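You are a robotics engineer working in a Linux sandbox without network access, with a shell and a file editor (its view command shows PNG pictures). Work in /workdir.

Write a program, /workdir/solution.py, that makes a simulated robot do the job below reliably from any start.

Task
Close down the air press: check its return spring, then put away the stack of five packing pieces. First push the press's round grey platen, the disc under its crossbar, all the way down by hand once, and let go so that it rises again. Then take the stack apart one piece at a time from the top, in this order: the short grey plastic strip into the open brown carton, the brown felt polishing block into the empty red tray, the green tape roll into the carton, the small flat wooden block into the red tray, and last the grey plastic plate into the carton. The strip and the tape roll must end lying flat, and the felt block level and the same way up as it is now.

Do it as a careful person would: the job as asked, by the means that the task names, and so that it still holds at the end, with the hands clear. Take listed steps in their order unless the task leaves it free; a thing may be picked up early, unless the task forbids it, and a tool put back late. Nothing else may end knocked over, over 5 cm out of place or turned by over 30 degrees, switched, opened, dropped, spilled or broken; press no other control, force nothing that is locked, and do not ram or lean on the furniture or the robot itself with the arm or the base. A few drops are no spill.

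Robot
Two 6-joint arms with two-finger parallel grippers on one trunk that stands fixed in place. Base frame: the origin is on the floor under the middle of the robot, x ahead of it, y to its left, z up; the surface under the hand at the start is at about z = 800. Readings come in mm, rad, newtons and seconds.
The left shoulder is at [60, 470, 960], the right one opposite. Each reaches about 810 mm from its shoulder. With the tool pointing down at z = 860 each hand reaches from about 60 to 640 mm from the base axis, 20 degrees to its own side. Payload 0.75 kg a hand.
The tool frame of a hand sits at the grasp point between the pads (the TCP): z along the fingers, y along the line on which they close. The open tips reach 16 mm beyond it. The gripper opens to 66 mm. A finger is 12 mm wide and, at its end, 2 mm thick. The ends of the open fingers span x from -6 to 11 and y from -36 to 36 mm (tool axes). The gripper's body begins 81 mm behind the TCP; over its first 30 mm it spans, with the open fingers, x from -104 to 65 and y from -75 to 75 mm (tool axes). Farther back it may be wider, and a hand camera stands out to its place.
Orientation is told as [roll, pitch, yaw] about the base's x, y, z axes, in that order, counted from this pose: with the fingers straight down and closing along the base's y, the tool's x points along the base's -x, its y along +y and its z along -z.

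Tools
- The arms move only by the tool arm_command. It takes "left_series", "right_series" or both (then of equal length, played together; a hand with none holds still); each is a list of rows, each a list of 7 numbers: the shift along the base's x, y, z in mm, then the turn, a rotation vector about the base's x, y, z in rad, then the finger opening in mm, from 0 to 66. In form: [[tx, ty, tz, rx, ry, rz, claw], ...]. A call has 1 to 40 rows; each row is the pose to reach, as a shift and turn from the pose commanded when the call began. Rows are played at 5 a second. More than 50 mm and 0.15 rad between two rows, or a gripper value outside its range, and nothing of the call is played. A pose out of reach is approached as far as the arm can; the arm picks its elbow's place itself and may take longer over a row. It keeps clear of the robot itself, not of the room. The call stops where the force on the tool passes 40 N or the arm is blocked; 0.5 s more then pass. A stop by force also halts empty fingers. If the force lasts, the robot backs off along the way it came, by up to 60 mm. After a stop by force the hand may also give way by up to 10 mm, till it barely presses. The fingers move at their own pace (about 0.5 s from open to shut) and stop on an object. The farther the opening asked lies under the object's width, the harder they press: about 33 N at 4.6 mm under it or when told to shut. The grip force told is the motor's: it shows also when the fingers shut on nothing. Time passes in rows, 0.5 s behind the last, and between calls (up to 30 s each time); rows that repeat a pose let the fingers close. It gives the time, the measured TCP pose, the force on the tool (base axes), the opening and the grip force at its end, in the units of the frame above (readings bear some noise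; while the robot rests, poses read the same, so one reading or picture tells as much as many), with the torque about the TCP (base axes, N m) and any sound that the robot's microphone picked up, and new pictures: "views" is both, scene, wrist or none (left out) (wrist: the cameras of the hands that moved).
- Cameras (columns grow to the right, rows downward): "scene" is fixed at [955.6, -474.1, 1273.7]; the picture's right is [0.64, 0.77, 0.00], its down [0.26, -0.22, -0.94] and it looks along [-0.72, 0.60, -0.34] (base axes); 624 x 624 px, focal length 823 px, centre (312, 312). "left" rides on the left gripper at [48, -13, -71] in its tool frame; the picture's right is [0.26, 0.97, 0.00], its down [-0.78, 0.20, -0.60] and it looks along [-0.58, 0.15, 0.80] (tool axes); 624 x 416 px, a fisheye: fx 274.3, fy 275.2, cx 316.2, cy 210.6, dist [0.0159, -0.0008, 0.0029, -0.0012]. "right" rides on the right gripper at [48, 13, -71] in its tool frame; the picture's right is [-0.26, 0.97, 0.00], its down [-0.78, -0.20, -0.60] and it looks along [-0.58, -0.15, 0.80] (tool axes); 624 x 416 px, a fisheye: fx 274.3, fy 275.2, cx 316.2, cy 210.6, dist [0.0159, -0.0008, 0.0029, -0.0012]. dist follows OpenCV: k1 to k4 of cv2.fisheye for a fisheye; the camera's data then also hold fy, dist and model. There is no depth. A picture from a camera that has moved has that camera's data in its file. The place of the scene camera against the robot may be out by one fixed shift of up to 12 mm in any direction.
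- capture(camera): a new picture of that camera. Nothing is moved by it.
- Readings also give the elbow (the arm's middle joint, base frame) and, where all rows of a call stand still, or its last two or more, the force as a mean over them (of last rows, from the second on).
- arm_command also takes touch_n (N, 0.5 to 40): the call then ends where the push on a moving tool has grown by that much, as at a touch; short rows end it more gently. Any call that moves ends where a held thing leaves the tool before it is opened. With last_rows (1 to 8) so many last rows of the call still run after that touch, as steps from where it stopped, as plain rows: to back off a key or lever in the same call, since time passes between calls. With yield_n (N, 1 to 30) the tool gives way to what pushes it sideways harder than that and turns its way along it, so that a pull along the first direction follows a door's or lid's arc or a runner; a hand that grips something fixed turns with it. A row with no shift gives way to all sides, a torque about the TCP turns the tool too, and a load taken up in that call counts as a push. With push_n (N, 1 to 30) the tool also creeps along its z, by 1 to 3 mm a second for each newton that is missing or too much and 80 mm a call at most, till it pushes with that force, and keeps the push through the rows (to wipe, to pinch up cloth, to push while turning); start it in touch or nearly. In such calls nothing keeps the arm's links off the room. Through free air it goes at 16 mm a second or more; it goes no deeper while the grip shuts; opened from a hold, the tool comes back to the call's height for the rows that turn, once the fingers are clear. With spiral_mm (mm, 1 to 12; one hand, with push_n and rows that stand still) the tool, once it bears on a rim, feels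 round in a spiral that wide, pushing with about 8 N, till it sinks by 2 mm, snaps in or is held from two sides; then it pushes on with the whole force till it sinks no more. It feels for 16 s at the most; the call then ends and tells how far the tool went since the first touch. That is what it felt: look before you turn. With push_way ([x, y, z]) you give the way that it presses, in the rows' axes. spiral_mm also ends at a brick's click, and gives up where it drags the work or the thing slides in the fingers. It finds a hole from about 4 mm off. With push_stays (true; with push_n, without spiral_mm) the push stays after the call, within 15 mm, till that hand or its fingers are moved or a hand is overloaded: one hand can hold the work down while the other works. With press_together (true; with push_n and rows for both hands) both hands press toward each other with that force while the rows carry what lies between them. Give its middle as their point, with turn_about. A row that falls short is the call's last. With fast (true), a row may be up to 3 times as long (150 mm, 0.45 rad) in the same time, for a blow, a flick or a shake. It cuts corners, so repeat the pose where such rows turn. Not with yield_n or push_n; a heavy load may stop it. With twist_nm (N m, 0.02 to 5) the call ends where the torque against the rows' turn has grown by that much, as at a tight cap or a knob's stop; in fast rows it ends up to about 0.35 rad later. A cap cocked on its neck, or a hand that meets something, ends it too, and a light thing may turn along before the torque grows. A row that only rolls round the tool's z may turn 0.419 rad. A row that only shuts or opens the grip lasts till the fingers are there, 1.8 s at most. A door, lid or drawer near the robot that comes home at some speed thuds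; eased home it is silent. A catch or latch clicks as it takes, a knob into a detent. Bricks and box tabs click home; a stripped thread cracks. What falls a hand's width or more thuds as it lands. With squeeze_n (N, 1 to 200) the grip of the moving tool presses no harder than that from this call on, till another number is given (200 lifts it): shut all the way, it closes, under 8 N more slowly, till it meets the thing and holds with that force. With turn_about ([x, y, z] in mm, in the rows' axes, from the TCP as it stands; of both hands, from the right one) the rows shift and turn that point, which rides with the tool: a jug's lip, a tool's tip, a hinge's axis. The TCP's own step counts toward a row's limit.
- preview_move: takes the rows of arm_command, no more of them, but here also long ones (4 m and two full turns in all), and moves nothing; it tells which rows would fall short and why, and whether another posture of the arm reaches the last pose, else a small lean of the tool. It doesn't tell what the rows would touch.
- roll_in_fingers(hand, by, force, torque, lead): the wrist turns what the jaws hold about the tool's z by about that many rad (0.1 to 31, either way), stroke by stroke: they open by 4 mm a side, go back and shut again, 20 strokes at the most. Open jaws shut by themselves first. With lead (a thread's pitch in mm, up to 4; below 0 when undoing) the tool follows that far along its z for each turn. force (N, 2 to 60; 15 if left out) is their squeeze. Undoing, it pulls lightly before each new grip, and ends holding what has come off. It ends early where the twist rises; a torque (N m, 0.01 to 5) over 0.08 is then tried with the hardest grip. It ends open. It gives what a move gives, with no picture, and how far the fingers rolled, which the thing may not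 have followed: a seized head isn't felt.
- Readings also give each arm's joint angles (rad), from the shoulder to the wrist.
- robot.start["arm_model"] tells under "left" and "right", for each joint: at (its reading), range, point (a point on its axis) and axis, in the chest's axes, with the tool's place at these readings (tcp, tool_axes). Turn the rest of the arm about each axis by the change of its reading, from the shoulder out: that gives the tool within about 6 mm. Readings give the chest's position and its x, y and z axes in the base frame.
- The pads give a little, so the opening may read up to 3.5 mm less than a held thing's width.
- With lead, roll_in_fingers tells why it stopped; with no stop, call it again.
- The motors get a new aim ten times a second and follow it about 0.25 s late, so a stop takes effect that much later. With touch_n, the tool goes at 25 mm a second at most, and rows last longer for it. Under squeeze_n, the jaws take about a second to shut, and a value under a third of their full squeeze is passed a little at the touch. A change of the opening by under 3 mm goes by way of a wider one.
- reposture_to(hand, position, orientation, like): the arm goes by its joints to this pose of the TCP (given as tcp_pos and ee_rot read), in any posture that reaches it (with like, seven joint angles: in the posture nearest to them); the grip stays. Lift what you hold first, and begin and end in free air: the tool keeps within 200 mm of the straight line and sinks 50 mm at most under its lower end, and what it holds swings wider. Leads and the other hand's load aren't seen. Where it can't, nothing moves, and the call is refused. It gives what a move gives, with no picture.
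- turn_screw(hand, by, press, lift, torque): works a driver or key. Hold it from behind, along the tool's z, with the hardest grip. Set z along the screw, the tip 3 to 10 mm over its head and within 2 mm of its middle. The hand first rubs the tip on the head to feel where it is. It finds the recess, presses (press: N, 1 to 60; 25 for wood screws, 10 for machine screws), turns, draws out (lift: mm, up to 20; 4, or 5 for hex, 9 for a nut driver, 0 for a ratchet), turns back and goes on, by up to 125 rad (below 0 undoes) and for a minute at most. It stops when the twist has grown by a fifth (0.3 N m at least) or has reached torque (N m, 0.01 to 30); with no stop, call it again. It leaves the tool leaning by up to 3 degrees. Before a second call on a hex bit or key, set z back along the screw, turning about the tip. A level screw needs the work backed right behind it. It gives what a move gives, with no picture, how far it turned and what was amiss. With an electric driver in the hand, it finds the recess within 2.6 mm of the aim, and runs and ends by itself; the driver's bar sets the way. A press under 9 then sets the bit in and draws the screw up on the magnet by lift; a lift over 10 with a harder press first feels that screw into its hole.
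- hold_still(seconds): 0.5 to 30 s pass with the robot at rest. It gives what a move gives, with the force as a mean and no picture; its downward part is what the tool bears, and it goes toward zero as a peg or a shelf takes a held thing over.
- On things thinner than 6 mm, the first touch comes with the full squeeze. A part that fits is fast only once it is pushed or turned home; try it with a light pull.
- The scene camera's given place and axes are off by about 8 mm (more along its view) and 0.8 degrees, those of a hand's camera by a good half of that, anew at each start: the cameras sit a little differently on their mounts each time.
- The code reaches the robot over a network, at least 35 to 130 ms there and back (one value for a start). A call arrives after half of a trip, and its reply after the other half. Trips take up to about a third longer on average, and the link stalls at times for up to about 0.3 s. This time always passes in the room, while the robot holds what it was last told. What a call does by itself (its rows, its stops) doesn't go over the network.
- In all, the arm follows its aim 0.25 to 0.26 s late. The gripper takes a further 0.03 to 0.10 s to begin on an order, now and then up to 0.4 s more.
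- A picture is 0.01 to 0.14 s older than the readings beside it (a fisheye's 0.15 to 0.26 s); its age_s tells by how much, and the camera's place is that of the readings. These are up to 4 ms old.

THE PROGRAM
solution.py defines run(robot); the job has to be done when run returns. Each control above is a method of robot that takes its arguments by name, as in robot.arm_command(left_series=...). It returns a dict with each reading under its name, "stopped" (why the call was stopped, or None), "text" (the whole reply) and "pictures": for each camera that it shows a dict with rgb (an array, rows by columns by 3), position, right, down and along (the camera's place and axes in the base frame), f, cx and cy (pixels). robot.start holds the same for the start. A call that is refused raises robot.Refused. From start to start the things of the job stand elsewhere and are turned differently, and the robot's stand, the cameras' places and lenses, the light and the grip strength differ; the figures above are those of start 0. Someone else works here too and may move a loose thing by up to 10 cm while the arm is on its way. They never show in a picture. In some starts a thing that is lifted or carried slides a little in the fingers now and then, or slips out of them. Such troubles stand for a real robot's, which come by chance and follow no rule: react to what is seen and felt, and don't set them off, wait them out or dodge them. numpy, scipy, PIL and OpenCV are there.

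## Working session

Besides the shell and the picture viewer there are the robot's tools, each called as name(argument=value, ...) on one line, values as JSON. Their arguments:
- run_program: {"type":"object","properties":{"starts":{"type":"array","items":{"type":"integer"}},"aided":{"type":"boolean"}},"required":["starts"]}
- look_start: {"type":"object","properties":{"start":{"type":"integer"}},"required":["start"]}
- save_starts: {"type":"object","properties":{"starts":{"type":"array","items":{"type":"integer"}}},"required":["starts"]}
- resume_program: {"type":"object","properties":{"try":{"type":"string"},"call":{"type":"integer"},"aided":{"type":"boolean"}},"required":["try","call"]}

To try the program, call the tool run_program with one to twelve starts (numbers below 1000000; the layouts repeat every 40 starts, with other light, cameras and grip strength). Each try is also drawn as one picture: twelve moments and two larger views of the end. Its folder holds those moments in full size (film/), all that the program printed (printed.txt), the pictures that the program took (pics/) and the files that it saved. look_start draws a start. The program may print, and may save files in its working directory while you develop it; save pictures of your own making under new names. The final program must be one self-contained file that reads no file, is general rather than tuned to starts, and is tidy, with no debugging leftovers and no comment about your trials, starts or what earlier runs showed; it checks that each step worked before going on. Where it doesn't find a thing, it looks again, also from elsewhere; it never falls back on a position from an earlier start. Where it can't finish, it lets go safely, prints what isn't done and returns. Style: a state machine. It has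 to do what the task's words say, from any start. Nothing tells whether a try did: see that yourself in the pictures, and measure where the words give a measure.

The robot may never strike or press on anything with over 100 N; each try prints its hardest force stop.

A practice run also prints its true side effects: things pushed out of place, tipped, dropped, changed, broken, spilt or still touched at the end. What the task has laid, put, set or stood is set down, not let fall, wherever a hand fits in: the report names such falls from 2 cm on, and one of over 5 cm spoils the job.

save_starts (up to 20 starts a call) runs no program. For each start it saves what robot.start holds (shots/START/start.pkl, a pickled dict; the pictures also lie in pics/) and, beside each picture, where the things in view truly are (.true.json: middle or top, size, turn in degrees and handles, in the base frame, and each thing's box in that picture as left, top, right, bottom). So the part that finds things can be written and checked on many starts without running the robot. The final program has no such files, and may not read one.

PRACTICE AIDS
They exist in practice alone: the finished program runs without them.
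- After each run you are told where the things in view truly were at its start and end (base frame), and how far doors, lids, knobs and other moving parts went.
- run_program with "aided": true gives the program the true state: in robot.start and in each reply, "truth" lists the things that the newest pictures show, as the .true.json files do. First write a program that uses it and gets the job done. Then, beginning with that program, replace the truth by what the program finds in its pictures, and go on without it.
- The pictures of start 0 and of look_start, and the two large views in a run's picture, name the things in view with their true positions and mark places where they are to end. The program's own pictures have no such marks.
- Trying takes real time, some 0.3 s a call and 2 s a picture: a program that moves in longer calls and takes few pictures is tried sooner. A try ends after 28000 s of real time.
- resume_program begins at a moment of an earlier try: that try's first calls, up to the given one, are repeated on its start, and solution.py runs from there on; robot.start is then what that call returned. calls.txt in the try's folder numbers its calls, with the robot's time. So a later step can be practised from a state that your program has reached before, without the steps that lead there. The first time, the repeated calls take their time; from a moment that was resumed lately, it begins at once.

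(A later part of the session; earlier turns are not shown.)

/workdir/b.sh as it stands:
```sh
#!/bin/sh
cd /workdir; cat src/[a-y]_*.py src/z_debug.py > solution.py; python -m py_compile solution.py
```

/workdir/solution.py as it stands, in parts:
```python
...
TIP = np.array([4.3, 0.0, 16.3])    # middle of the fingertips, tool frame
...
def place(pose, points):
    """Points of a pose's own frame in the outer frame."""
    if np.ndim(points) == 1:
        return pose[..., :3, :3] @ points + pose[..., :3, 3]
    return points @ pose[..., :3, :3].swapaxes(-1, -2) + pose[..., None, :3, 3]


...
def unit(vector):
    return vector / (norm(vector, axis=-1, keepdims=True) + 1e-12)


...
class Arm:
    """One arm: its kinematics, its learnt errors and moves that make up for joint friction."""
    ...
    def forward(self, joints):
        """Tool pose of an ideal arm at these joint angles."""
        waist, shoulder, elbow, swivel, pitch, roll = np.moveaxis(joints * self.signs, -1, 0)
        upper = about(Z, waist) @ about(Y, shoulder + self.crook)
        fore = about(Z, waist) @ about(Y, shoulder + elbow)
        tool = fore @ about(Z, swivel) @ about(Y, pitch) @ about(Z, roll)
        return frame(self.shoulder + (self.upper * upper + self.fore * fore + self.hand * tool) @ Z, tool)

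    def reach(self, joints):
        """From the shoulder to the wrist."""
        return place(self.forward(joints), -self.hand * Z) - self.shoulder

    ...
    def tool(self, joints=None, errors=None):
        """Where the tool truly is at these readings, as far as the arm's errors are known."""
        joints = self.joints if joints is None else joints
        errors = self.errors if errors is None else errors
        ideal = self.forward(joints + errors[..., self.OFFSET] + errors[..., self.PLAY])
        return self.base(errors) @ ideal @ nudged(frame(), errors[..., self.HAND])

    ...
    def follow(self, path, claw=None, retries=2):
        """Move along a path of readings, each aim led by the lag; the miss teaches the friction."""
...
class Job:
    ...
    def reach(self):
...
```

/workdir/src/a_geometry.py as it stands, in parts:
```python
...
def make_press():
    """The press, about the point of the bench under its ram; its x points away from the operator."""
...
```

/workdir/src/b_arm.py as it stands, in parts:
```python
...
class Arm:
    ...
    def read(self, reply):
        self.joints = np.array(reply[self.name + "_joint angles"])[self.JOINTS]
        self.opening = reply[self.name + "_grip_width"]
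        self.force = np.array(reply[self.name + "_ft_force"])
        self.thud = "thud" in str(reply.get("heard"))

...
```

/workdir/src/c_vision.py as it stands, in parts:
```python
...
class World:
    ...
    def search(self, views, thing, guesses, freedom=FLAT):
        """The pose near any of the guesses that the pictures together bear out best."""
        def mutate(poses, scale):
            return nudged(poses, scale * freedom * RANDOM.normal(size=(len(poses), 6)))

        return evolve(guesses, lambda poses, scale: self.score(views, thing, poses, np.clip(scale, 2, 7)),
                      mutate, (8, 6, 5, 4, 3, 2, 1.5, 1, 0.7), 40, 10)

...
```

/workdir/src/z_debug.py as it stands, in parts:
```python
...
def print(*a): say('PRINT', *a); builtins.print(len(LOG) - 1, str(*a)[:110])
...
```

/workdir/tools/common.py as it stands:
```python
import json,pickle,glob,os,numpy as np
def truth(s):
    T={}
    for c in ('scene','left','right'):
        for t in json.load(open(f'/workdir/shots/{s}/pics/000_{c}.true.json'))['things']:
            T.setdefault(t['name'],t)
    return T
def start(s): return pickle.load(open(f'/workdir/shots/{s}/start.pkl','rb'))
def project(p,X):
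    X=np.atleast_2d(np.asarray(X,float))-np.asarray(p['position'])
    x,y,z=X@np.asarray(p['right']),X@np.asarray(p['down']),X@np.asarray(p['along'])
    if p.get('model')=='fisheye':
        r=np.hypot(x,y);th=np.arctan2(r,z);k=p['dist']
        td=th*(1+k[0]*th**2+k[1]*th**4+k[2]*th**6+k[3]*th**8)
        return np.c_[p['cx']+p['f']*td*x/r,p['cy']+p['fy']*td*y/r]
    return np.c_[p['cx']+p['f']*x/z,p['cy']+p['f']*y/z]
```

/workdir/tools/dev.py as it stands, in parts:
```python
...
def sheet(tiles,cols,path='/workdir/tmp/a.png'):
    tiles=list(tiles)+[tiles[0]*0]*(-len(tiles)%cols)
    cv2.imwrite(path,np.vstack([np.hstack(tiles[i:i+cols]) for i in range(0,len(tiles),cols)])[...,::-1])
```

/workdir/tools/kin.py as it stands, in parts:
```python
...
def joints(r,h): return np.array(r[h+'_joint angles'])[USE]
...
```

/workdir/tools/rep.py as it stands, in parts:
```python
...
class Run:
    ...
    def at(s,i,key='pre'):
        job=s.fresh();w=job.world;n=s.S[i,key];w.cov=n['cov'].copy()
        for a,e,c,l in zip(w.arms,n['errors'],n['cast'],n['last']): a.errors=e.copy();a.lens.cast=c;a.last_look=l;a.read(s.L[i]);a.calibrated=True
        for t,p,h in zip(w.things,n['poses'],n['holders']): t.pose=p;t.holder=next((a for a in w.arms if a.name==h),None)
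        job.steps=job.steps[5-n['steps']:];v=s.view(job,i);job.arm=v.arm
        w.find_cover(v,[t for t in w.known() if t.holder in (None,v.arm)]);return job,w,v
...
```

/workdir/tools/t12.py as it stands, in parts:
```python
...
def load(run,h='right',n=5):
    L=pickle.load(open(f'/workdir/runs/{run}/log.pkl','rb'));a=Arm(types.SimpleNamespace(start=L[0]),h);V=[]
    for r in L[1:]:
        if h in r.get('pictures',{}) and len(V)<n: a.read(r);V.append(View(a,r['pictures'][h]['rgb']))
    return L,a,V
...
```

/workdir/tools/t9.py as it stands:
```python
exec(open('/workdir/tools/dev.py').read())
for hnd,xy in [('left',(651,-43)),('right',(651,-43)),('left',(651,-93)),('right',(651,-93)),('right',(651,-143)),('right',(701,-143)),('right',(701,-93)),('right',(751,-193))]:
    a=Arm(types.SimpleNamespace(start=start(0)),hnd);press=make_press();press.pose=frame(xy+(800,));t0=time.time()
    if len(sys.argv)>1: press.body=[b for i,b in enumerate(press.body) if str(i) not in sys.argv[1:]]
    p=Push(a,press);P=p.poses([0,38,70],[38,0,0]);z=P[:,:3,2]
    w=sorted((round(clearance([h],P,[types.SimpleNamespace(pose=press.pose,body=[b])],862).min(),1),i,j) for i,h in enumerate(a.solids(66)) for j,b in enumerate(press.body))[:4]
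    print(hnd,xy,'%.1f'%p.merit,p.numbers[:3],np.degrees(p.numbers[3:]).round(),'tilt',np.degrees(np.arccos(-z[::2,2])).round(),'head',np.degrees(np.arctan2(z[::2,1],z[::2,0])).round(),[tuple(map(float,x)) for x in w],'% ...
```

run_program(starts=[1,2,3,4])

```text
start 1: the program ran to its end; ended at 374 s after 137 calls; force stops 1, the hardest at 42 N; side effects: none; picture: runs/027_start1/film.png
truly, at the start (base frame, mm): press platen middle [651.0, -93.0, 946.0], slid to -0.0 (shut 0.0, open 70.0); short grey plastic strip middle [360.0, -80.0, 882.0], turned -90.0 degrees; coaster carton middle [348.0, 107.0, 822.0], turned -8.0 degrees; felt polishing block middle [360.0, -80.0, 858.0], turned -90.0 degrees; red parts tray middle [295.0, -250.0, 816.0], turned -178.0 degrees; insulating tape middle [360.0, -80.0, 832.0], turned -90.0 degrees; wooden packing piece middle [360.0, -80.0, 819.0], turned -90.0 degrees; grey plastic plate middle [360.0, -80.0, 807.0], turned -90.0 degrees; clamp pad middle [527.0, -184.0, 830.0], slid to -0.0 (shut 0.0, open 30.0); pine blank middle [572.0, 197.0, 834.0], turned -88.0 degrees; pine blank middle [571.0, 197.0, 822.0], turned -88.0 degrees; pine blank middle [572.0, 197.0, 810.0], turned -90.0 degrees; black suction head middle [653.0, -345.0, 885.0], turned -90.0 degrees; blue parts box middle [570.0, 255.0, 822.0], turned -90.0 degrees; grooved pine coaster middle [669.0, -214.0, 864.0], turned -90.0 degrees
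truly, at the end (base frame, mm): press platen middle [651.0, -93.0, 946.0], slid to -0.0 (shut 0.0, open 70.0); short grey plastic strip middle [368.0, 100.0, 812.0], turned -119.0 degrees; coaster carton middle [348.0, 107.0, 822.0], turned -8.0 degrees; felt polishing block middle [271.0, -265.0, 820.0], turned -56.0 degrees; red parts tray middle [295.0, -250.0, 816.0], turned -178.0 degrees; insulating tape middle [331.0, 128.0, 813.0], turned 119.0 degrees; wooden packing piece middle [323.0, -236.0, 808.0], turned -54.0 degrees; grey plastic plate middle [346.0, 114.0, 830.0], turned -9.0 degrees; clear acrylic offcut middle [444.0, -454.0, 755.0], turned -108.0 degrees; long grey plastic bar middle [520.0, -531.0, 809.0], turned -90.0 degrees; cork scrap middle [607.0, -437.0, 879.0], turned -90.0 degrees; cork pad middle [565.0, 465.0, 811.0], turned -90.0 degrees; cork pad middle [566.0, 463.0, 808.0], turned -93.0 degrees; green cork tray middle [565.0, 465.0, 809.0], turned -90.0 degrees; pine blank middle [569.0, 312.0, 834.0], turned -89.0 degrees; mill door middle [474.0, -823.0, 1110.0], turned to 0.0 degrees (shut 0.0, open 110.0)
truly, parts that move: press platen slides from 0 (shut) to 70 (open) mm: -0 at the start, -0 to 60.5 on the way, -0 at the end; clamp pad slides from 0 (shut) to 30 (open) mm: -0 at the start, -0 to -0 on the way, -0 at the end; fittings drawer slides from 0 (shut) to 340 (open) mm: 0 at the start, 0 to 0 on the way, 0 at the end; transfer pusher slides from 0 (shut) to 122 (open) mm: -0 at the start, -0 to -0 on the way, -0 at the end; mill door turns from 0 (shut) to 110 (open) degrees: 0 at the start, 0 to 0 on the way, 0 at the end
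137 The job is done.

start 2: the program ran to its end; ended at 325 s after 98 calls; force stops 0; side effects: none; picture: runs/027_start2/film.png
truly, at the start (base frame, mm): press platen middle [701.0, -143.0, 946.0], slid to -0.0 (shut 0.0, open 70.0); short grey plastic strip middle [410.0, -130.0, 882.0], turned -90.0 degrees; coaster carton middle [448.0, 25.0, 822.0], turned -31.0 degrees; felt polishing block middle [410.0, -130.0, 858.0], turned -90.0 degrees; red parts tray middle [387.0, -280.0, 816.0], turned 0.0 degrees; insulating tape middle [410.0, -130.0, 832.0], turned -90.0 degrees; wooden packing piece middle [410.0, -130.0, 819.0], turned -90.0 degrees; grey plastic plate middle [410.0, -130.0, 807.0], turned -90.0 degrees; clamp pad middle [577.0, -234.0, 830.0], slid to -0.0 (shut 0.0, open 30.0); pine blank middle [622.0, 147.0, 834.0], turned -88.0 degrees
truly, at the end (base frame, mm): press platen middle [701.0, -143.0, 946.0], slid to -0.0 (shut 0.0, open 70.0); short grey plastic strip middle [410.0, -130.0, 882.0], turned -90.0 degrees; coaster carton middle [448.0, 25.0, 822.0], turned -31.0 degrees; felt polishing block middle [410.0, -130.0, 858.0], turned -90.0 degrees; red parts tray middle [387.0, -280.0, 816.0], turned 0.0 degrees; insulating tape middle [410.0, -130.0, 832.0], turned -90.0 degrees; wooden packing piece middle [410.0, -130.0, 819.0], turned -90.0 degrees; grey plastic plate middle [410.0, -130.0, 807.0], turned -90.0 degrees; clamp pad middle [577.0, -234.0, 830.0], slid to -0.0 (shut 0.0, open 30.0); pine blank middle [622.0, 147.0, 834.0], turned -88.0 degrees; pine blank middle [621.0, 147.0, 822.0], turned -88.0 degrees; pine blank middle [622.0, 147.0, 810.0], turned -90.0 degrees; fittings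 drawer middle [406.0, -57.0, 675.0], slid to 0.0 (shut 0.0, open 340.0); grooved pine coaster middle [719.0, -265.0, 864.0], turned -90.0 degrees; blue parts box middle [620.0, 205.0, 822.0], turned -90.0 degrees; blue glue dauber middle [740.0, 145.0, 826.0], turned -80.0 degrees
truly, parts that move: press platen slides from 0 (shut) to 70 (open) mm: -0 at the start, -0 to -0 on the way, -0 at the end; clamp pad slides from 0 (shut) to 30 (open) mm: -0 at the start, -0 to -0 on the way, -0 at the end; fittings drawer slides from 0 (shut) to 340 (open) mm: 0 at the start, 0 to 0 on the way, 0 at the end; transfer pusher slides from 0 (shut) to 122 (open) mm: -0 at the start, -0 to -0 on the way, -0 at the end; tools drawer slides from 0 (shut) to 340 (open) mm: 0 at the start, 0 to 0 on the way, 0 at the end
22 Setback in 'survey': not found: strip, felt block, tape roll, wooden block, plate
46 Setback in 'survey': not found: strip, felt block, tape roll, wooden block, plate
70 Setback in 'survey': not found: strip, felt block, tape roll, wooden block, plate
98 Setback in 'approach_platen': the press is not seen where it should be
Traceback (most recent call last):
ValueError: not enough values to unpack (expected 2, got 0)

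During handling of the above exception, another exception occurred:

Traceback (most recent call last):
  File "solution.py", line 1494, in run
    try: real_run(Spy(robot))
         ~~~~~~~~^^^^^^^^^^^^
  File "solution.py", line 1440, in run
    Job(robot).run()
    ~~~~~~~~~~~~~~^^
  File "solution.py", line 1190, in run
    state = state()
  File "solution.py", line 1420, in recover
    push.withdraw()
    ~~~~~~~~~~~~~^^
  File "solution.py", line 1017, in withdraw
    if self.depth() < -20:
       ~~~~~~~~~~^^
  File "solution.py", line 1007, in depth
    return PLATEN_TOP + 5 - place(inv(self.press.pose) @ self.arm.tool(), self.fingertip(self.numbers[0]))[2]
                                  ~~~^^^^^^^^^^^^^^^^^
numpy.linalg.LinAlgError: 0-dimensional array given. Array must be at least two-dimensional

start 3: the program ran to its end; ended at 768 s after 293 calls; force stops 17, the hardest at 44 N; side effects: carton was pushed out of place; picture: runs/027_start3/film.png
truly, at the start (base frame, mm): press platen middle [701.0, -93.0, 946.0], slid to -0.0 (shut 0.0, open 70.0); short grey plastic strip middle [410.0, -80.0, 882.0], turned -90.0 degrees; coaster carton middle [466.0, 76.0, 822.0], turned -171.0 degrees; felt polishing block middle [410.0, -80.0, 858.0], turned -90.0 degrees; red parts tray middle [349.0, -269.0, 816.0], turned 163.0 degrees; insulating tape middle [410.0, -80.0, 832.0], turned -90.0 degrees; wooden packing piece middle [410.0, -80.0, 819.0], turned -90.0 degrees; grey plastic plate middle [410.0, -80.0, 807.0], turned -90.0 degrees; clamp pad middle [577.0, -184.0, 830.0], slid to -0.0 (shut 0.0, open 30.0); pine blank middle [622.0, 197.0, 834.0], turned -88.0 degrees
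truly, at the end (base frame, mm): press platen middle [701.0, -93.0, 946.0], slid to -0.0 (shut 0.0, open 70.0); short grey plastic strip middle [363.0, -64.0, 812.0], turned -18.0 degrees; coaster carton middle [387.0, -25.0, 822.0], turned -110.0 degrees; felt polishing block middle [336.0, -250.0, 820.0], turned 33.0 degrees; red parts tray middle [350.0, -268.0, 816.0], turned 164.0 degrees; insulating tape middle [385.0, -27.0, 813.0], turned -17.0 degrees; wooden packing piece middle [367.0, -297.0, 808.0], turned -148.0 degrees; grey plastic plate middle [386.0, -29.0, 830.0], turned 161.0 degrees; clear acrylic offcut middle [494.0, -454.0, 755.0], turned -108.0 degrees; long grey plastic bar middle [570.0, -531.0, 809.0], turned -90.0 degrees
truly, parts that move: press platen slides from 0 (shut) to 70 (open) mm: -0 at the start, -0 to 65.4 on the way, -0 at the end; clamp pad slides from 0 (shut) to 30 (open) mm: -0 at the start, -0 to -0 on the way, -0 at the end; fittings drawer slides from 0 (shut) to 340 (open) mm: 0 at the start, 0 to 0 on the way, 0 at the end; transfer pusher slides from 0 (shut) to 122 (open) mm: -0 at the start, -0 to -0 on the way, -0 at the end; black vacuum lever turns from -25 (shut) to 25 (open) degrees: -25 at the start, -25 to -25 on the way, -25 at the end; packing drawer slides from 0 (shut) to 340 (open) mm: 0 at the start, 0 to 0 on the way, 0 at the end
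75 Setback in 'carry': the strip is not seen where it should be
87 Setback in 'lift': the strip is not seen where it should be
127 Setback in 'carry': the red tray is not seen where it should be
182 Setback in 'set_down': the tape roll is not seen where it should be
187 Setback in 'recover': stopped in row 5 (left hand): the force on the tool passed its limit at 40 N (the readin
190 Setback in 'recover': stopped in row 8 (left hand): the force on the tool passed its limit at 40 N (the readin
194 Setback in 'recover': stopped in row 8 (left hand): the force on the tool passed its limit at 40 N (the readin
205 Setback in 'reach': the tape roll is not seen where it should be
293 The job is done.

start 4: the program ran to its end; ended at 359 s after 133 calls; force stops 0; side effects: none; picture: runs/027_start4/film.png
truly, at the start (base frame, mm): press platen middle [651.0, -193.0, 946.0], slid to -0.0 (shut 0.0, open 70.0); short grey plastic strip middle [360.0, -180.0, 882.0], turned -90.0 degrees; coaster carton middle [370.0, 14.0, 822.0], turned -82.0 degrees; felt polishing block middle [360.0, -180.0, 858.0], turned -90.0 degrees; red parts tray middle [302.0, -361.0, 816.0], turned -154.0 degrees; insulating tape middle [360.0, -180.0, 832.0], turned -90.0 degrees; wooden packing piece middle [360.0, -180.0, 819.0], turned -90.0 degrees; grey plastic plate middle [360.0, -180.0, 807.0], turned -90.0 degrees; clamp pad middle [527.0, -284.0, 830.0], slid to -0.0 (shut 0.0, open 30.0); grooved pine coaster middle [555.0, 505.0, 806.0], turned -82.0 degrees; cork pad middle [565.0, 365.0, 811.0], turned -90.0 degrees
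truly, at the end (base frame, mm): press platen middle [651.0, -193.0, 946.0], slid to -0.0 (shut 0.0, open 70.0); short grey plastic strip middle [366.0, -4.0, 812.0], turned -21.0 degrees; coaster carton middle [370.0, 14.0, 822.0], turned -81.0 degrees; felt polishing block middle [274.0, -360.0, 820.0], turned -105.0 degrees; red parts tray middle [302.0, -361.0, 816.0], turned -154.0 degrees; insulating tape middle [387.0, 38.0, 813.0], turned -78.0 degrees; wooden packing piece middle [332.0, -362.0, 808.0], turned 76.0 degrees; grey plastic plate middle [377.0, 18.0, 830.0], turned -83.0 degrees; clear acrylic offcut middle [444.0, -554.0, 755.0], turned -108.0 degrees; clamp pad middle [527.0, -284.0, 830.0], slid to -0.0 (shut 0.0, open 30.0); grooved pine coaster middle [555.0, 505.0, 806.0], turned -82.0 degrees; long grey plastic bar middle [520.0, -631.0, 809.0], turned -90.0 degrees; cork pad middle [565.0, 365.0, 811.0], turned -90.0 degrees; cork pad middle [566.0, 363.0, 808.0], turned -93.0 degrees; cork pad middle [566.0, 366.0, 805.0], turned -88.0 degrees; green cork tray middle [565.0, 365.0, 809.0], turned -90.0 degrees
truly, parts that move: press platen slides from 0 (shut) to 70 (open) mm: -0 at the start, -0 to 70 on the way, -0 at the end; clamp pad slides from 0 (shut) to 30 (open) mm: -0 at the start, -0 to -0 on the way, -0 at the end; tools drawer slides from 0 (shut) to 340 (open) mm: 0 at the start, 0 to 0 on the way, 0 at the end; fittings drawer slides from 0 (shut) to 340 (open) mm: 0 at the start, 0 to 0 on the way, 0 at the end; transfer pusher slides from 0 (shut) to 122 (open) mm: -0 at the start, -0 to -0 on the way, -0 at the end
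133 The job is done.
```

```bash
cd /workdir; for d in runs/027*; do echo $d; grep -v "^[0-9]*  look" $d/notes.txt | grep -v "locate\|PLAN\| grasp" | cut -c1-150; done
```

```text
runs/027_start1
22 survey red t[ 288.6 -248.   816. ] y2 t0; carto[340.1 110.2 822.5] y172 t0; strip[354.4 -76.8 882. ] y-90 t0; press[644.3 -89.7 800. ] y0 t0 t67
28 push right 5.7 [ -1.    3.8  23.3 -39.5  34.7  11.5  59.6]
29  d-0.5 at 4,24 F-8,15
30  d38.2 at 2,23 F-10,25
31  d38.1 at 1,26 F-2,22
32 STOP stopped in row 12 (right hand): F at 42 N  12
32 SOUND heard: thud
33  d40.8 at 2,27 F6,10
34  d-41.6 at 9,35 F6,-8
56  laid [362.1 103.9 811.9] y-118 t1 off [ 0.1  0.5  1.1 -0.3 -1.1 -0.2] gaps [8.1 7.4] t176
74  laid [ 266.9 -263.2  820.2] y-56 t1 off [-0.7 -0.7  1.3 -0.1  1.4  0.1] gaps [10.8 10.1] t216
96  laid [324.5 131.8 814.4] y121 t3 off [-0.2 -0.5  2.   2.  -2.7 -0.7] gaps [ 6.  11.5] t274
114  laid [ 318.5 -234.   807. ] y-54 t1 off [ 1.7  1.7  0.3 -0.9  0.4  0.1] gaps [11.2 11.6] t317
136  laid [338.8 118.3 830.7] y-8 t1 off [ 0.5  0.5 -2.4 -0.6  0.1 -0.6] gaps [9.1 9. ] t368
137 PRINT The job is done.
137 wall robot 583 all 654 cpu 57
runs/027_start2
22 PRINT Setback in 'survey': not found: strip, felt block, tape roll, wooden block, plate
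46 PRINT Setback in 'survey': not found: strip, felt block, tape roll, wooden block, plate
70 PRINT Setback in 'survey': not found: strip, felt block, tape roll, wooden block, plate
94 survey red t[ 367.7 -479.6  816. ] y97 t0; carto[631.9 404.4 822.5] y-163 t0; strip[ 588.7 -192.9  882. ] y45 t0; press[ 616.5 -136.9  800. ] y0 t0
98 PRINT Setback in 'approach_platen': the press is not seen where it should be
98 Traceback (most recent call last):
    m, n = a.shape[-2:]
    ^^^^
ValueError: not enough values to unpack (expected 2, got 0)

During handling of the above exception, another exception occurred:

Traceback (most recent call last):
  File "solution.py", line 1494, in run
    try: real_run(Spy(robot))
         ~~~~~~~~^^^^^^^^^^^^
  File "solution.py", line 1440, in run
    Job(robot).run()
    ~~~~~~~~~~~~~~^^
  File "solution.py", line 1190, in run
    state = state()
  File "solution.py", line 1420, in recover
    push.withdraw()
    ~~~~~~~~~~~~~^^
  File "solution.py", line 1017, in withdraw
    if self.depth() < -20:
       ~~~~~~~~~~^^
  File "solution.py", line 1007, in depth
    return PLATEN_TOP + 5 - place(inv(self.press.pose) @ self.arm.tool(), self.fingertip(self.numbers[0]))[2]
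                                  ~~~^^^^^^^^^^^^^^^^^
numpy.linalg.LinAlgError: 0-dimensional array given. Array must be at least two-dimensional

98 wall robot 465 all 501 cpu 35
runs/027_start3
22 survey red t[ 330.5 -287.6  816. ] y74 t1; carto[460.9  67.9 822.5] y-171 t0; strip[404.8 -88.5 882. ] y-90 t0; press[714.4 -98.9 800. ] y1 t0 t67
28 push right -0.4 [ -1.  -13.5  20.3 -34.7  47.3  13.7  35.2]
29  d-0.7 at -13,24 F10,14
30  d31.5 at -17,32 F7,29
31  d28.4 at -13,29 F7,18
32 STOP stopped in row 4 (right hand): F at 40 N  13
33  d26.5 at -13,28 F29,12
34 STOP stopped in row 12 (right hand): F at 40 N  12
35  d45.1 at -14,30 F-11,27
36 STOP stopped in row 6 (right hand): F at 44 N  8
37 STOP stopped in row 5 (right hand): F at 40 N  5
38  d34.0 at -12,28 F2,21
39 STOP stopped in row 3 (right hand): F at 42 N  13
40  d29.0 at -12,28 F19,17
41  d67.1 at -19,33 F-4,33
42 STOP stopped in row 4 (right hand): F at 40 N  4
43  d49.7 at -16,25 F23,28
44 STOP stopped in row 3 (right hand): F at 40 N  8
45  d39.9 at -14,25 F4,25
46 STOP stopped in row 4 (right hand): F at 42 N  11
47  d31.6 at -14,25 F14,16
48 STOP stopped in row 12 (right hand): F at 40 N  12
49  d49.4 at -16,28 F21,25
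50 STOP stopped in row 3 (right hand): F at 40 N  7
51  d37.6 at -14,28 F15,20
52 STOP stopped in row 7 (right hand): F at 40 N  11
53  d36.3 at -12,29 F-1,22
54 STOP stopped in row 9 (right hand): F at 44 N  11
55  d46.7 at -14,28 F3,21
56 STOP stopped in row 8 (right hand): F at 41 N  8
56 SOUND heard: thud
57  d36.6 at -14,30 F22,10
58 STOP stopped in row 13 (right hand): F at 40 N  13
59  d-31.1 at -12,32 F13,-9
75 PRINT Setback in 'carry': the strip is not seen where it should be
79 survey red t[ 330.4 -287.2  815.9] y74 t1; carto[461.   68.  822.2] y-171 t0; strip[404.9 -87.7 882.6] y-89 t0; press[ 701.7 -101.9  800.1] y1 t1 t
87 PRINT Setback in 'lift': the strip is not seen where it should be
91 survey red t[ 330.3 -286.7  815.9] y73 t1; carto[461.1  68.  822.2] y-171 t0; strip[402.2 -89.7 881.7] y-90 t0; press[ 701.4 -101.2  800.1] y1 t1 t
112 MOVED strip [-2.7  3.8 25.1] y179 t146
116 MOVED carton [465.5  71.2 822.2] y-172 t0
116  laid [481.6  69.1 807.8] y-72 t6 off [-8.2  3.8 -2.5  6.1  1.5  0.3] gaps [3.7 2.9] t289
127 PRINT Setback in 'carry': the red tray is not seen where it should be
135 STOP reach 6
148 survey red t[ 341.6 -280.7  816.1] y-17 t0; carto[468.7  69.3 822.1] y-172 t0; strip[481.1  71.9 810.6] y-72 t4; press[ 699.1 -103.   800.1] y0 t1
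167  laid [ 325.9 -260.3  821.3] y31 t3 off [ 6.3 -2.9  2.2 -2.9  1.9  0.8] gaps [10.3 11.2] t425
182 PRINT Setback in 'set_down': the tape roll is not seen where it should be
187 STOP stopped in row 5 (left hand): F at 40 N  5
187 PRINT Setback in 'recover': stopped in row 5 (left hand): the force on the tool passed its limit at 40 N (the readings are from after the stop); t
190 STOP stopped in row 8 (left hand): F at 40 N  9
190 PRINT Setback in 'recover': stopped in row 8 (left hand): the force on the tool passed its limit at 40 N (the readings are from after the stop); t
194 STOP stopped in row 8 (left hand): F at 40 N  8
194 PRINT Setback in 'recover': stopped in row 8 (left hand): the force on the tool passed its limit at 40 N (the readings are from after the stop); t
203 survey red t[ 339.3 -279.1  816.3] y-18 t0; carto[469.7  68.7 822.1] y-173 t0; strip[481.   72.5 810.9] y-73 t4; press[ 697.7 -105.2  800. ] y0 t1
205 PRINT Setback in 'reach': the tape roll is not seen where it should be
218 survey red t[ 339.3 -279.1  816.3] y-18 t0; carto[469.6  68.7 822.1] y-173 t0; strip[481.   72.5 810.9] y-73 t4; press[ 697.7 -105.   800. ] y0 t1
239 MOVED tape roll [ 2.3 24.   8.8] y177 t172
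239 MOVED carton [394.1 -72.2 822.1] y178 t0
244 MOVED carton [384.4 -60.  822.1] y167 t0
254 MOVED carton [382.9 -31.9 822.1] y160 t0
254  laid [380.6 -32.9 815.5] y-146 t1 off [ -3.6 -29.5 -15.5  -0.6  -0.5   9.7] gaps [-1.2 -5.1] t676
274  laid [ 357.2 -305.8  807.1] y31 t2 off [-5.6 -3.8  0.  -1.1 -1.2 -0.3] gaps [10.  10.3] t725
292  laid [381.5 -36.2 829.9] y-20 t0 off [-0.3 -0.9 -2.1 -0.2 -0.  -0. ] gaps [12.3 12.3] t762
293 PRINT The job is done.
293 wall robot 1200 all 1294 cpu 81
runs/027_start4
22 survey red t[ 306.7 -364.   816. ] y-154 t0; carto[373.9  13.6 822.5] y-82 t0; strip[ 364.7 -181.4  882. ] y-90 t0; press[ 656.8 -194.1  800. ] y0 
31 push right 8.8 [   1.    -0.1   21.6  -33.7 -161.1   10.7   74.8]
32  d-0.8 at -2,22 F6,17
33  d37.3 at -2,22 F7,21
34  d37.2 at -2,24 F7,20
35 SOUND heard: thud
35  d69.6 at -2,21 F3,31
36  d47.5 at -2,24 F7,11
37  d15.3 at -0,23 F-6,2
38  d-44.7 at 5,31 F-0,-7
58  laid [371.5  -5.1 809.1] y-21 t2 off [ 0.3  1.1 -1.8 -1.2  1.6 -0.9] gaps [7.4 6.5] t186
78  laid [ 278.7 -361.6  820.3] y-105 t3 off [ 2.2 -0.8  1.8 -2.3 -1.   1.1] gaps [10.2 11.6] t229
97  laid [392.2  38.5 813.6] y-81 t4 off [ 1.3  2.6  1.5 -3.1  1.8  0.3] gaps [ 5.3 11.8] t267
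114  laid [ 335.7 -364.2  805.9] y76 t1 off [-0.7  0.1 -0.7 -0.  -0.8  0.6] gaps [10.2 12.4] t308
132  laid [380.8  17.1 830.3] y-83 t1 off [ 0.5 -1.5 -1.8  0.1 -1.   0.1] gaps [8.5 8.1] t351
133 PRINT The job is done.
133 wall robot 566 all 635 cpu 54
```

```bash
cd /workdir && for s in 1 2 3 4; do grep locate runs/027_start$s/notes.txt | head -6; echo; done; python - <<'E'
__name__='x';exec(open('/workdir/tools/rep.py').read())
T=[]
for run in ('027_start2','027_start3'):
    R=Run(run)
    for i in R.pics[:3]: T.append(R.L[i]['pictures']['right']['rgb'])
sheet([T[i] for i in (0,3,1,4,2,5)],2)
E
```

```text
11 locate red tray 1 True [ 309.5 -244.7  816. ] y-0 t0 [308. 327.]
11 locate carton 5 True [335.2 114.3 822.5] y172 t0 [844. 856.]
11 locate press 5 True [641.4 -84.9 800. ] y0 t0 [1812. 2044.]
22 locate stack 10 True [354.4 -76.8 845. ] y-90 t0 [3970. 5333.]
22 locate strip 10 True [354.4 -76.8 882. ] y-90 t0 [1459. 1709.]

11 locate red tray 1 True [ 334.  -467.3  816. ] y96 t0 [151. 238.]
11 locate carton 5 True [646.6 425.1 822.5] y-162 t0 [131. 255.]
11 locate press 5 True [ 619.4 -157.   800. ] y0 t0 [1482. 2668.]
94 locate stack 10 True [ 588.7 -192.9  845. ] y45 t0 [164. 283.]
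94 locate strip 10 True [ 588.7 -192.9  882. ] y45 t0 [143. 251.]

11 locate red tray 1 True [ 333.5 -239.4  816. ] y73 t0 [146. 260.]
11 locate carton 5 True [474.2  60.7 822.5] y-172 t0 [492. 778.]
11 locate press 5 True [ 726.5 -101.5  800. ] y0 t0 [1328. 1635.]
22 locate stack 10 True [404.8 -88.5 845. ] y-90 t0 [4013. 5357.]
22 locate strip 10 True [404.8 -88.5 882. ] y-90 t0 [1329. 1584.]
148 locate red tray 5 True [ 341.9 -288.4  816. ] y-19 t0 [715. 921.]

11 locate red tray 1 True [ 297.4 -378.2  816. ] y-157 t0 [278. 301.]
11 locate carton 5 True [377.3  15.3 822.5] y-81 t0 [1054. 1072.]
11 locate press 5 True [ 659.2 -193.4  800. ] y0 t0 [2023. 2262.]
22 locate stack 10 True [ 364.7 -181.4  845. ] y-90 t0 [3523. 4845.]
22 locate strip 10 True [ 364.7 -181.4  882. ] y-90 t0 [1235. 1493.]
```

View /workdir/tmp/a.png

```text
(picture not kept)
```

```bash
cd /workdir && ls runs | tail -5 && ./b.sh && grep -n "def find_container" -B8 -A6 src/c_vision.py && grep -n "def survey" -A26 src/e_job.py; python - <<'E'
import pickle,glob
for d in sorted(glob.glob('/workdir/runs/*')):
    try: L=pickle.load(open(d+'/log.pkl','rb'))
    except Exception as e: continue
    print(d[-10:],''.join(next(iter(r['pictures']))[0] if len(r['pictures'])==1 else '*' for r in L[1:] if isinstance(r,dict) and r.get('pictures'))[:14],end=' | ')
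E
```

```text
026_start0
027_start1
027_start2
027_start3
027_start4
335-
336-    def adopt(self, views, thing, pose, sigma):
337-        """Take a thing into the estimate if the pictures show it at this pose; tells if they do."""
338-        if self.shows(views, thing, pose):
339-            self.put(thing, pose, sigma)
340-            self.calibrate(views, [thing])
341-        return thing.pose is not None
342-
343:    def find_container(self, views, container):
344-        self.prepare(views, container)
345-        pose = self.search(views, container, self.resting_guesses(views, container))
346-        return self.adopt(views, container, pose, FOUND + 20 * SLIDE)
347-
348-    def find_press(self, views, press):
349-        self.prepare(views, press)
82:    def survey(self):
83-        """Look over the bench with each hand in turn, till all is found and both are calibrated."""
84-        world, views = self.world, []
85-        for arm in self.arms:
86-            if arm.calibrated and not self.missing():
87-                continue
88-            self.use(arm)
89-            own, elsewhere = [], min(self.setbacks, 1) * RANDOM.uniform(-1, 1, 3) * (40, 60, 0)
90-            for x, y, z, yaw, tilt in self.SURVEY:
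91-                rotation = pointing(-arm.side * yaw, tilt, -0.3 * arm.side)
92-                self.travel(frame(elsewhere + (x, arm.side * y, z), rotation), WIDE_OPEN)
93-                own.append(arm.photograph())
94-            if not arm.calibrated:
95-                world.align_camera(own)
96-                if not world.known():
97-                    any(world.find_container([view], thing) for thing in self.containers for view in own)
98-            arm.calibrated |= world.calibrate(own, self.containers)
99-            views += own * arm.calibrated
100-            if views:
101-                self.find_missing(views)
102-        if self.missing() or not all(arm.calibrated for arm in self.arms):
103-            raise Setback("not found: " + ", ".join(thing.name for thing in self.missing() or self.containers))
104-        return self.next_step
105-
106-    def missing(self):
107-        needed = {thing for step in self.steps for thing in step} | {self.press}
108-        return [thing for thing in self.world.things if thing.pose is None and thing in needed]
003_start0 l***rr*****rrr | 04_start20 *********** | 05_start10 r | 005_start4 r | 006_start4 rrrrrrrrrrrrrr | 007_start3 rrrrrrrrrr | 007_start9 rrrrrrrrr | 009_start3  | 010_start9  | 011_start3 rrrrrrrrrrr | 011_start9 rrrrrrrrrrr | 012_start9  | 013_start9 rrrrr | 014_start9 rrrrrrrrrrrrr | 015_start1 rrrrrrrrrrr | 015_start3 rrrrrrrrrrr | 016_start1  | 017_start1  | 018_start1  | 019_start1  | 020_start1 rrrrrrrrrr | 020_start3 rrrrrrrrrr | 021_start1  | 022_start3  | 023_start3  | 024_start3  | 025_start3  | 026_start0 rrrrrlllllrrrr | 027_start1 rrrrrlllllrrrr | 027_start2 rrrrrlllllrrrr | 027_start3 rrrrrlllllrrrl | 027_start4 rrrrrlllllrrrr | 
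```

```bash
cd /workdir && grep -l "push_n" tmp/*.py runs/*/solution.py | tr '\n' ' '; cat > tools/t18.py <<'E'
__name__='x';exec(open('/workdir/tools/rep.py').read())
run,h,side,i0,i1=sys.argv[1],sys.argv[2],*map(int,sys.argv[3:6])
R=Run(run);job,w,v=R.at(max(i for i in R.pics if i<=i0),'post');a=v.arm
for i in range(i0,i1+1):
    r=R.L[i];a.read(r);u=unit(a.reach(a.joints));T=a.tool();p=place(inv(job.press.pose)@T,TIP+side*Y*a.opening/2)
    print(i,'d%.1f'%(153-p[2]),'w',a.opening,r[h+'_finger_force'],'out_z %.2f x_z %.2f z_z %.2f'%(side*T[2,1],T[2,0],T[2,2]),'F %.0f %.0f %.0f'%(u@a.force,unit(np.cross(Z,u))@a.force,unit(Z-u[2]*u)@a.force),'sh %.3f bend %.3f'%(a.joints[1],a.joints[2]-a.crook),'STOP' if r['stopped'] else '',r.get('heard',''))
E
python tools/t18.py 027_start1 right -1 29 33;python tools/t18.py 027_start4 right 1 32 36; python tools/t18.py 027_start3 right -1 39 42;python tools/t18.py 027_start3 right -1 55 56; python tools/t18.py 026_start0 left 1 111 115
```

```text
tmp/exp3.py tmp/exp8.py tmp/exp9.py runs/009_start3/solution.py runs/017_start1/solution.py runs/018_start1/solution.py 29 d-0.5 w 66.0 0.1 out_z 0.38 x_z -0.85 z_z -0.36 F -8 1 15 sh 0.932 bend 0.689  
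30 d38.2 w 66.0 0.2 out_z 0.16 x_z -0.75 z_z -0.65 F -10 -4 25 sh 0.925 bend 0.598  
31 d38.1 w 66.0 0.1 out_z 0.39 x_z -0.83 z_z -0.40 F -2 2 22 sh 0.979 bend 0.701  
32 d59.5 w 66.0 0.1 out_z 0.23 x_z -0.75 z_z -0.63 F -8 2 6 sh 0.967 bend 0.612 STOP thud
33 d40.8 w 66.0 0.4 out_z 0.37 x_z -0.83 z_z -0.41 F 6 2 10 sh 0.979 bend 0.699  
32 d-0.8 w 66.0 0.1 out_z 0.54 x_z 0.66 z_z -0.53 F 6 1 17 sh 0.794 bend 0.858  
33 d37.3 w 66.0 0.1 out_z 0.28 x_z 0.53 z_z -0.80 F 7 -3 21 sh 0.792 bend 0.760  
34 d37.2 w 66.0 0.0 out_z 0.55 x_z 0.62 z_z -0.56 F 7 2 20 sh 0.850 bend 0.856  
35 d69.6 w 66.0 0.3 out_z 0.29 x_z 0.50 z_z -0.82 F 3 -1 31 sh 0.846 bend 0.755  thud
36 d47.5 w 66.0 0.3 out_z 0.55 x_z 0.61 z_z -0.57 F 7 1 11 sh 0.869 bend 0.851  
39 d33.9 w 66.0 0.1 out_z 0.16 x_z -0.92 z_z -0.37 F -7 1 3 sh 1.093 bend 0.446 STOP 
40 d29.1 w 65.3 0.1 out_z 0.15 x_z -0.93 z_z -0.35 F 19 1 17 sh 1.080 bend 0.469  
41 d67.1 w 66.0 0.0 out_z -0.07 x_z -0.76 z_z -0.65 F -4 5 33 sh 1.073 bend 0.375  
42 d57.8 w 66.0 0.1 out_z -0.03 x_z -0.80 z_z -0.60 F -6 -0 3 sh 1.073 bend 0.378 STOP 
55 d46.7 w 65.5 0.2 out_z 0.10 x_z -0.88 z_z -0.46 F 3 0 21 sh 1.073 bend 0.457  
56 d59.9 w 66.0 0.1 out_z -0.04 x_z -0.79 z_z -0.61 F -1 4 7 sh 1.061 bend 0.403 STOP thud
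111 d-3.3 w 63.9 0.0 out_z -0.98 x_z 0.20 z_z 0.08 F 22 0 12 sh 0.942 bend 0.841  
112 d39.7 w 62.2 0.1 out_z -0.91 x_z 0.33 z_z -0.25 F -3 1 27 sh 0.941 bend 0.750  
113 d36.6 w 64.9 0.0 out_z -0.95 x_z 0.26 z_z -0.19 F -10 -3 4 sh 0.953 bend 0.752 STOP 
114 d30.9 w 63.2 0.1 out_z -0.99 x_z 0.13 z_z 0.04 F -7 -2 21 sh 0.986 bend 0.839  
115 d69.8 w 60.2 0.2 out_z -0.91 x_z 0.33 z_z -0.27 F -7 -1 33 sh 0.984 bend 0.760  thud
```

```bash
cd /workdir && python - <<'E'
import pickle,glob,re,numpy as np
from collections import Counter
top=[];C=Counter();one=[]
for d in sorted(glob.glob('/workdir/runs/*')):
    try: L=pickle.load(open(d+'/log.pkl','rb'))
    except Exception as e: continue
    for i,r in enumerate(L[1:],1):
        if not isinstance(r,dict) or r.get('call')!='arm_command': continue
        for h in('left','right'):
            rows=r['args'].get(h+'_series')
            if not rows: continue
            rest=len(rows)>1 and np.allclose(rows[-1],rows[-2])
            F=np.linalg.norm(r[h+'_ft_force'])
            if not r['stopped']: top.append((round(F,1),d[-10:],i,len(rows),bool(rest)))
            else:
                m=re.search(r'row (\d+)',r['stopped'])
                if 'force' in r['stopped']: C[bool(rest),min(len(rows)-int(m.group(1)),5) if m else r['stopped'][:40]]+=1
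print(sorted(top)[-12:]);print(sorted(C.items(),key=str))
E
```

```text
[(np.float64(37.5), '007_start9', 32, 3, True), (np.float64(37.8), '011_start9', 67, 14, True), (np.float64(37.9), '010_start9', 26, 3, True), (np.float64(38.0), '021_start1', 16, 6, True), (np.float64(38.2), '014_start9', 82, 3, True), (np.float64(38.5), '011_start3', 48, 3, True), (np.float64(38.7), '014_start9', 86, 3, True), (np.float64(38.8), '026_start0', 91, 3, True), (np.float64(39.0), '011_start9', 48, 3, True), (np.float64(39.6), '014_start9', 99, 3, True), (np.float64(39.7), '025_start3', 55, 25, True), (np.float64(40.7), '026_start0', 43, 13, True)]
[((False, 0), 7), ((True, 0), 40), ((True, 1), 38), ((True, 2), 15), ((True, 3), 31), ((True, 4), 18), ((True, 5), 25)]
```

```bash
cd /workdir && python tools/t9.py; python - <<'E'
exec(open('/workdir/tools/dev.py').read())
for i,b in enumerate(make_press().body): print(i,b.corners.min(0),b.corners.max(0))
E
```

```text
left (651, -43) 8.1 [ 1.   6.2 22.4] [  32. -150.  -27.   42.] tilt [94. 74.] head [-22. -24.] [(8.3, 0.0, 0.0), (9.5, 1.0, 0.0), (9.7, 1.0, 5.0), (12.7, 4.0, 5.0)] 3s
right (651, -43) -0.6 [-1.  -3.1 24.2] [-39.  50.   9.  20.] tilt [72. 52.] head [ 5. 14.] [(1.2, 4.0, 0.0), (1.3, 4.0, 5.0), (2.6, 0.0, 0.0), (5.6, 4.0, 1.0)] 4s
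left (651, -93) 2.8 [-1.   2.4 24.3] [ 32.  30. -31.  25.] tilt [97. 78.] head [-28. -30.] [(5.0, 0.0, 5.0), (5.8, 0.0, 6.0), (8.8, 2.0, 5.0), (10.0, 4.0, 5.0)] 3s
right (651, -93) 5.2 [-1.   1.3 23.8] [-38.  34.  13.  32.] tilt [68. 48.] head [-0.  8.] [(6.7, 0.0, 0.0), (8.2, 4.0, 0.0), (8.4, 6.0, 5.0), (8.6, 4.0, 5.0)] 4s
right (651, -143) 8.5 [-1.   0.8 21.7] [-39.  31.  11.  44.] tilt [67. 46.] head [-5.  2.] [(8.7, 0.0, 0.0), (10.7, 7.0, 10.0), (10.8, 6.0, 5.0), (12.3, 5.0, 5.0)] 4s
right (701, -143) 4.6 [-1.   4.  23.2] [-35.  28.  17.  30.] tilt [69. 49.] head [-1.  9.] [(6.7, 0.0, 0.0), (7.6, 4.0, 5.0), (8.1, 4.0, 0.0), (8.2, 6.0, 5.0)] 4s
right (701, -93) -1.0 [-1.  -0.1 24.5] [-35.  43.  18.  20.] tilt [73. 53.] head [ 4. 15.] [(0.6, 4.0, 5.0), (0.8, 4.0, 0.0), (2.3, 0.0, 0.0), (5.3, 4.0, 1.0)] 4s
right (751, -193) 2.1 [-1.   5.  21.4] [-32.  23.  22.  23.] tilt [71. 51.] head [-3. 10.] [(5.1, 4.0, 5.0), (5.2, 0.0, 0.0), (6.5, 4.0, 0.0), (6.9, 5.0, 5.0)] 3s
0 [-94.2 -78.8 152. ] [ 94.2  78.8 170.5]
1 [-95. -79.   0.] [-67. -51. 152.]
2 [67. 51.  0.] [ 95.  79. 152.]
3 [-88. -72. 170.] [-74. -58. 178.]
4 [-13.  -11.3 170. ] [ 13.   11.3 297. ]
5 [-117.   10.   -6.] [-105.   22.  136.]
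6 [-116.  -25.  119.] [-105.   21.  129.]
7 [-115. -105.  119.] [-103.  -15.  129.]
8 [-117. -130.   45.] [-103.  -95.  129.]
9 [-19.  -5. 273.] [  5.  45. 283.]
10 [-25.  35. 257.] [ -9. 105. 283.]
11 [-26.  95. 225.] [-15. 140. 267.]
12 [-26. 130.  55.] [-16. 148. 235.]
13 [ -35. -160.    0.] [90. 45. 60.]
14 [-165. -210.    0.] [-35.  31.  55.]
15 [-146.  225.    0.] [-15. 450.  48.]
16 [-142. -300.    0.] [  60. -210.   90.]
17 [-190. -310.    0.] [-130. -255.  700.]
```

View /workdir/runs/027_start3/film.png

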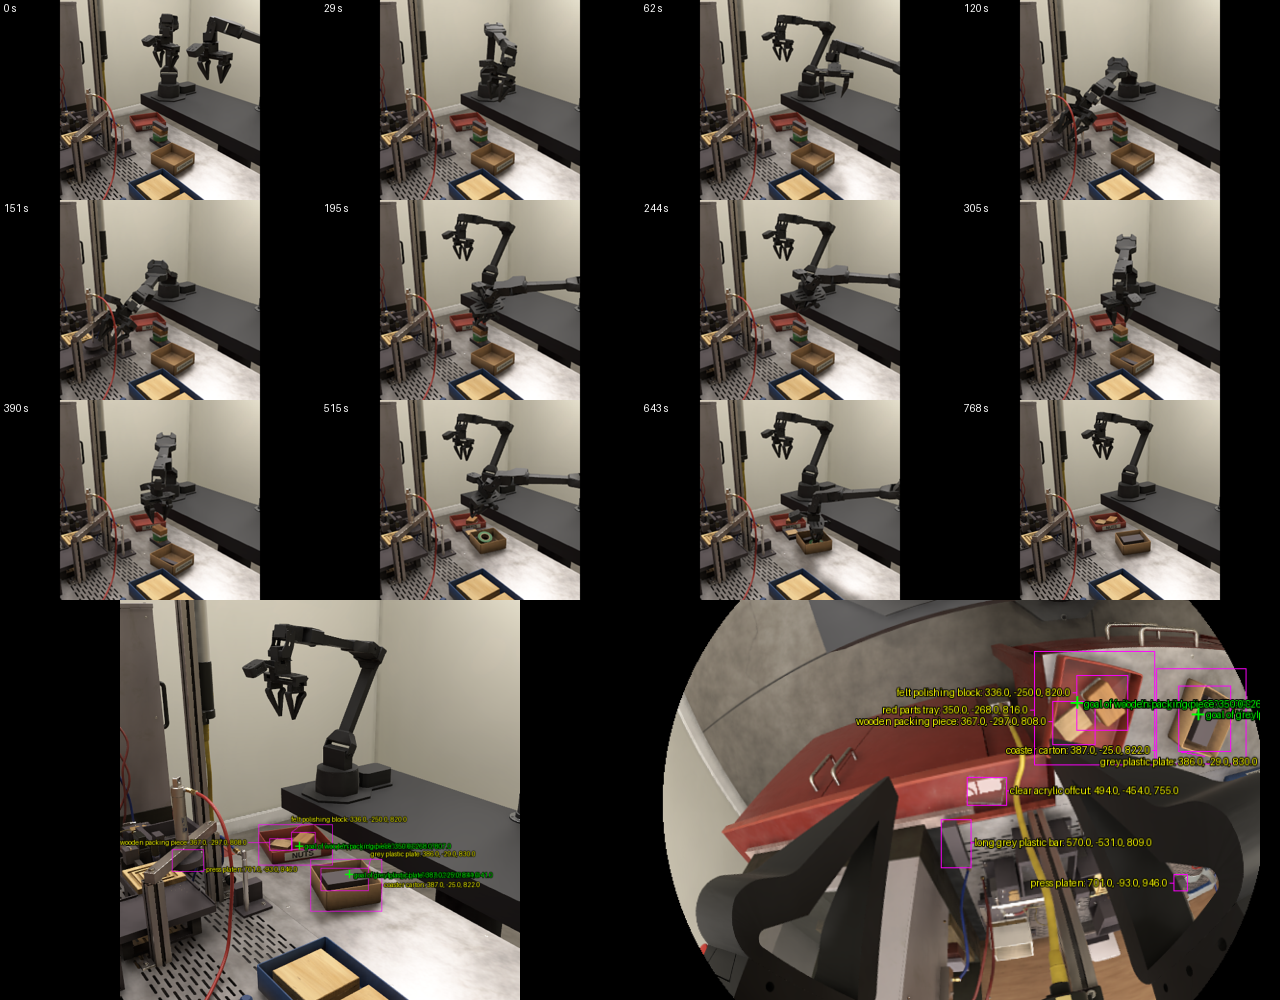

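```bash
cd /workdir && cat > tmp/exp12.py <<'E'
def real_run(robot):
    a=Arm(robot,'right')
    q=a.joints.copy();q[:]=[0.55,0.55,a.crook+0.42,0.6,0.8,0.0]
    a.follow(np.linspace(a.joints,q,20)[1:])
    def F():
        u=unit(a.reach(a.joints));return '%.0f/%d'%(u@a.force,1e3*(a.joints[2]-a.crook))
    def rows(r):
        rep=robot.arm_command(right_series=[list(map(float,x))+[66] for x in r]);a.read(rep);return ('!' if rep['stopped'] else '')+F()
    z=a.forward(a.aim)[:3,2];t=unit(np.cross(Z,a.reach(a.joints)))
    P=builtins.print
    P('still',*[rows([np.zeros(6)]) for i in range(3)])
    P('roll.15',*[rows([np.r_[0,0,0,z*0.14*(-1)**i]]) for i in range(12)])
    P('roll.01',*[rows([np.r_[0,0,0,z*0.01*(-1)**i]]) for i in range(12)])
    for s in (0.05,0.3,1,4,14):
        P('shift',s,*[rows([np.r_[t*s*(-1)**i,0,0,0]]) for i in range(12)])
    P('roll.15',*[rows([np.r_[0,0,0,z*0.14*(-1)**i]]) for i in range(12)])
E
cat src/[a-y]_*.py src/z_debug.py tmp/exp12.py > solution.py
```

```text
(no output)
```

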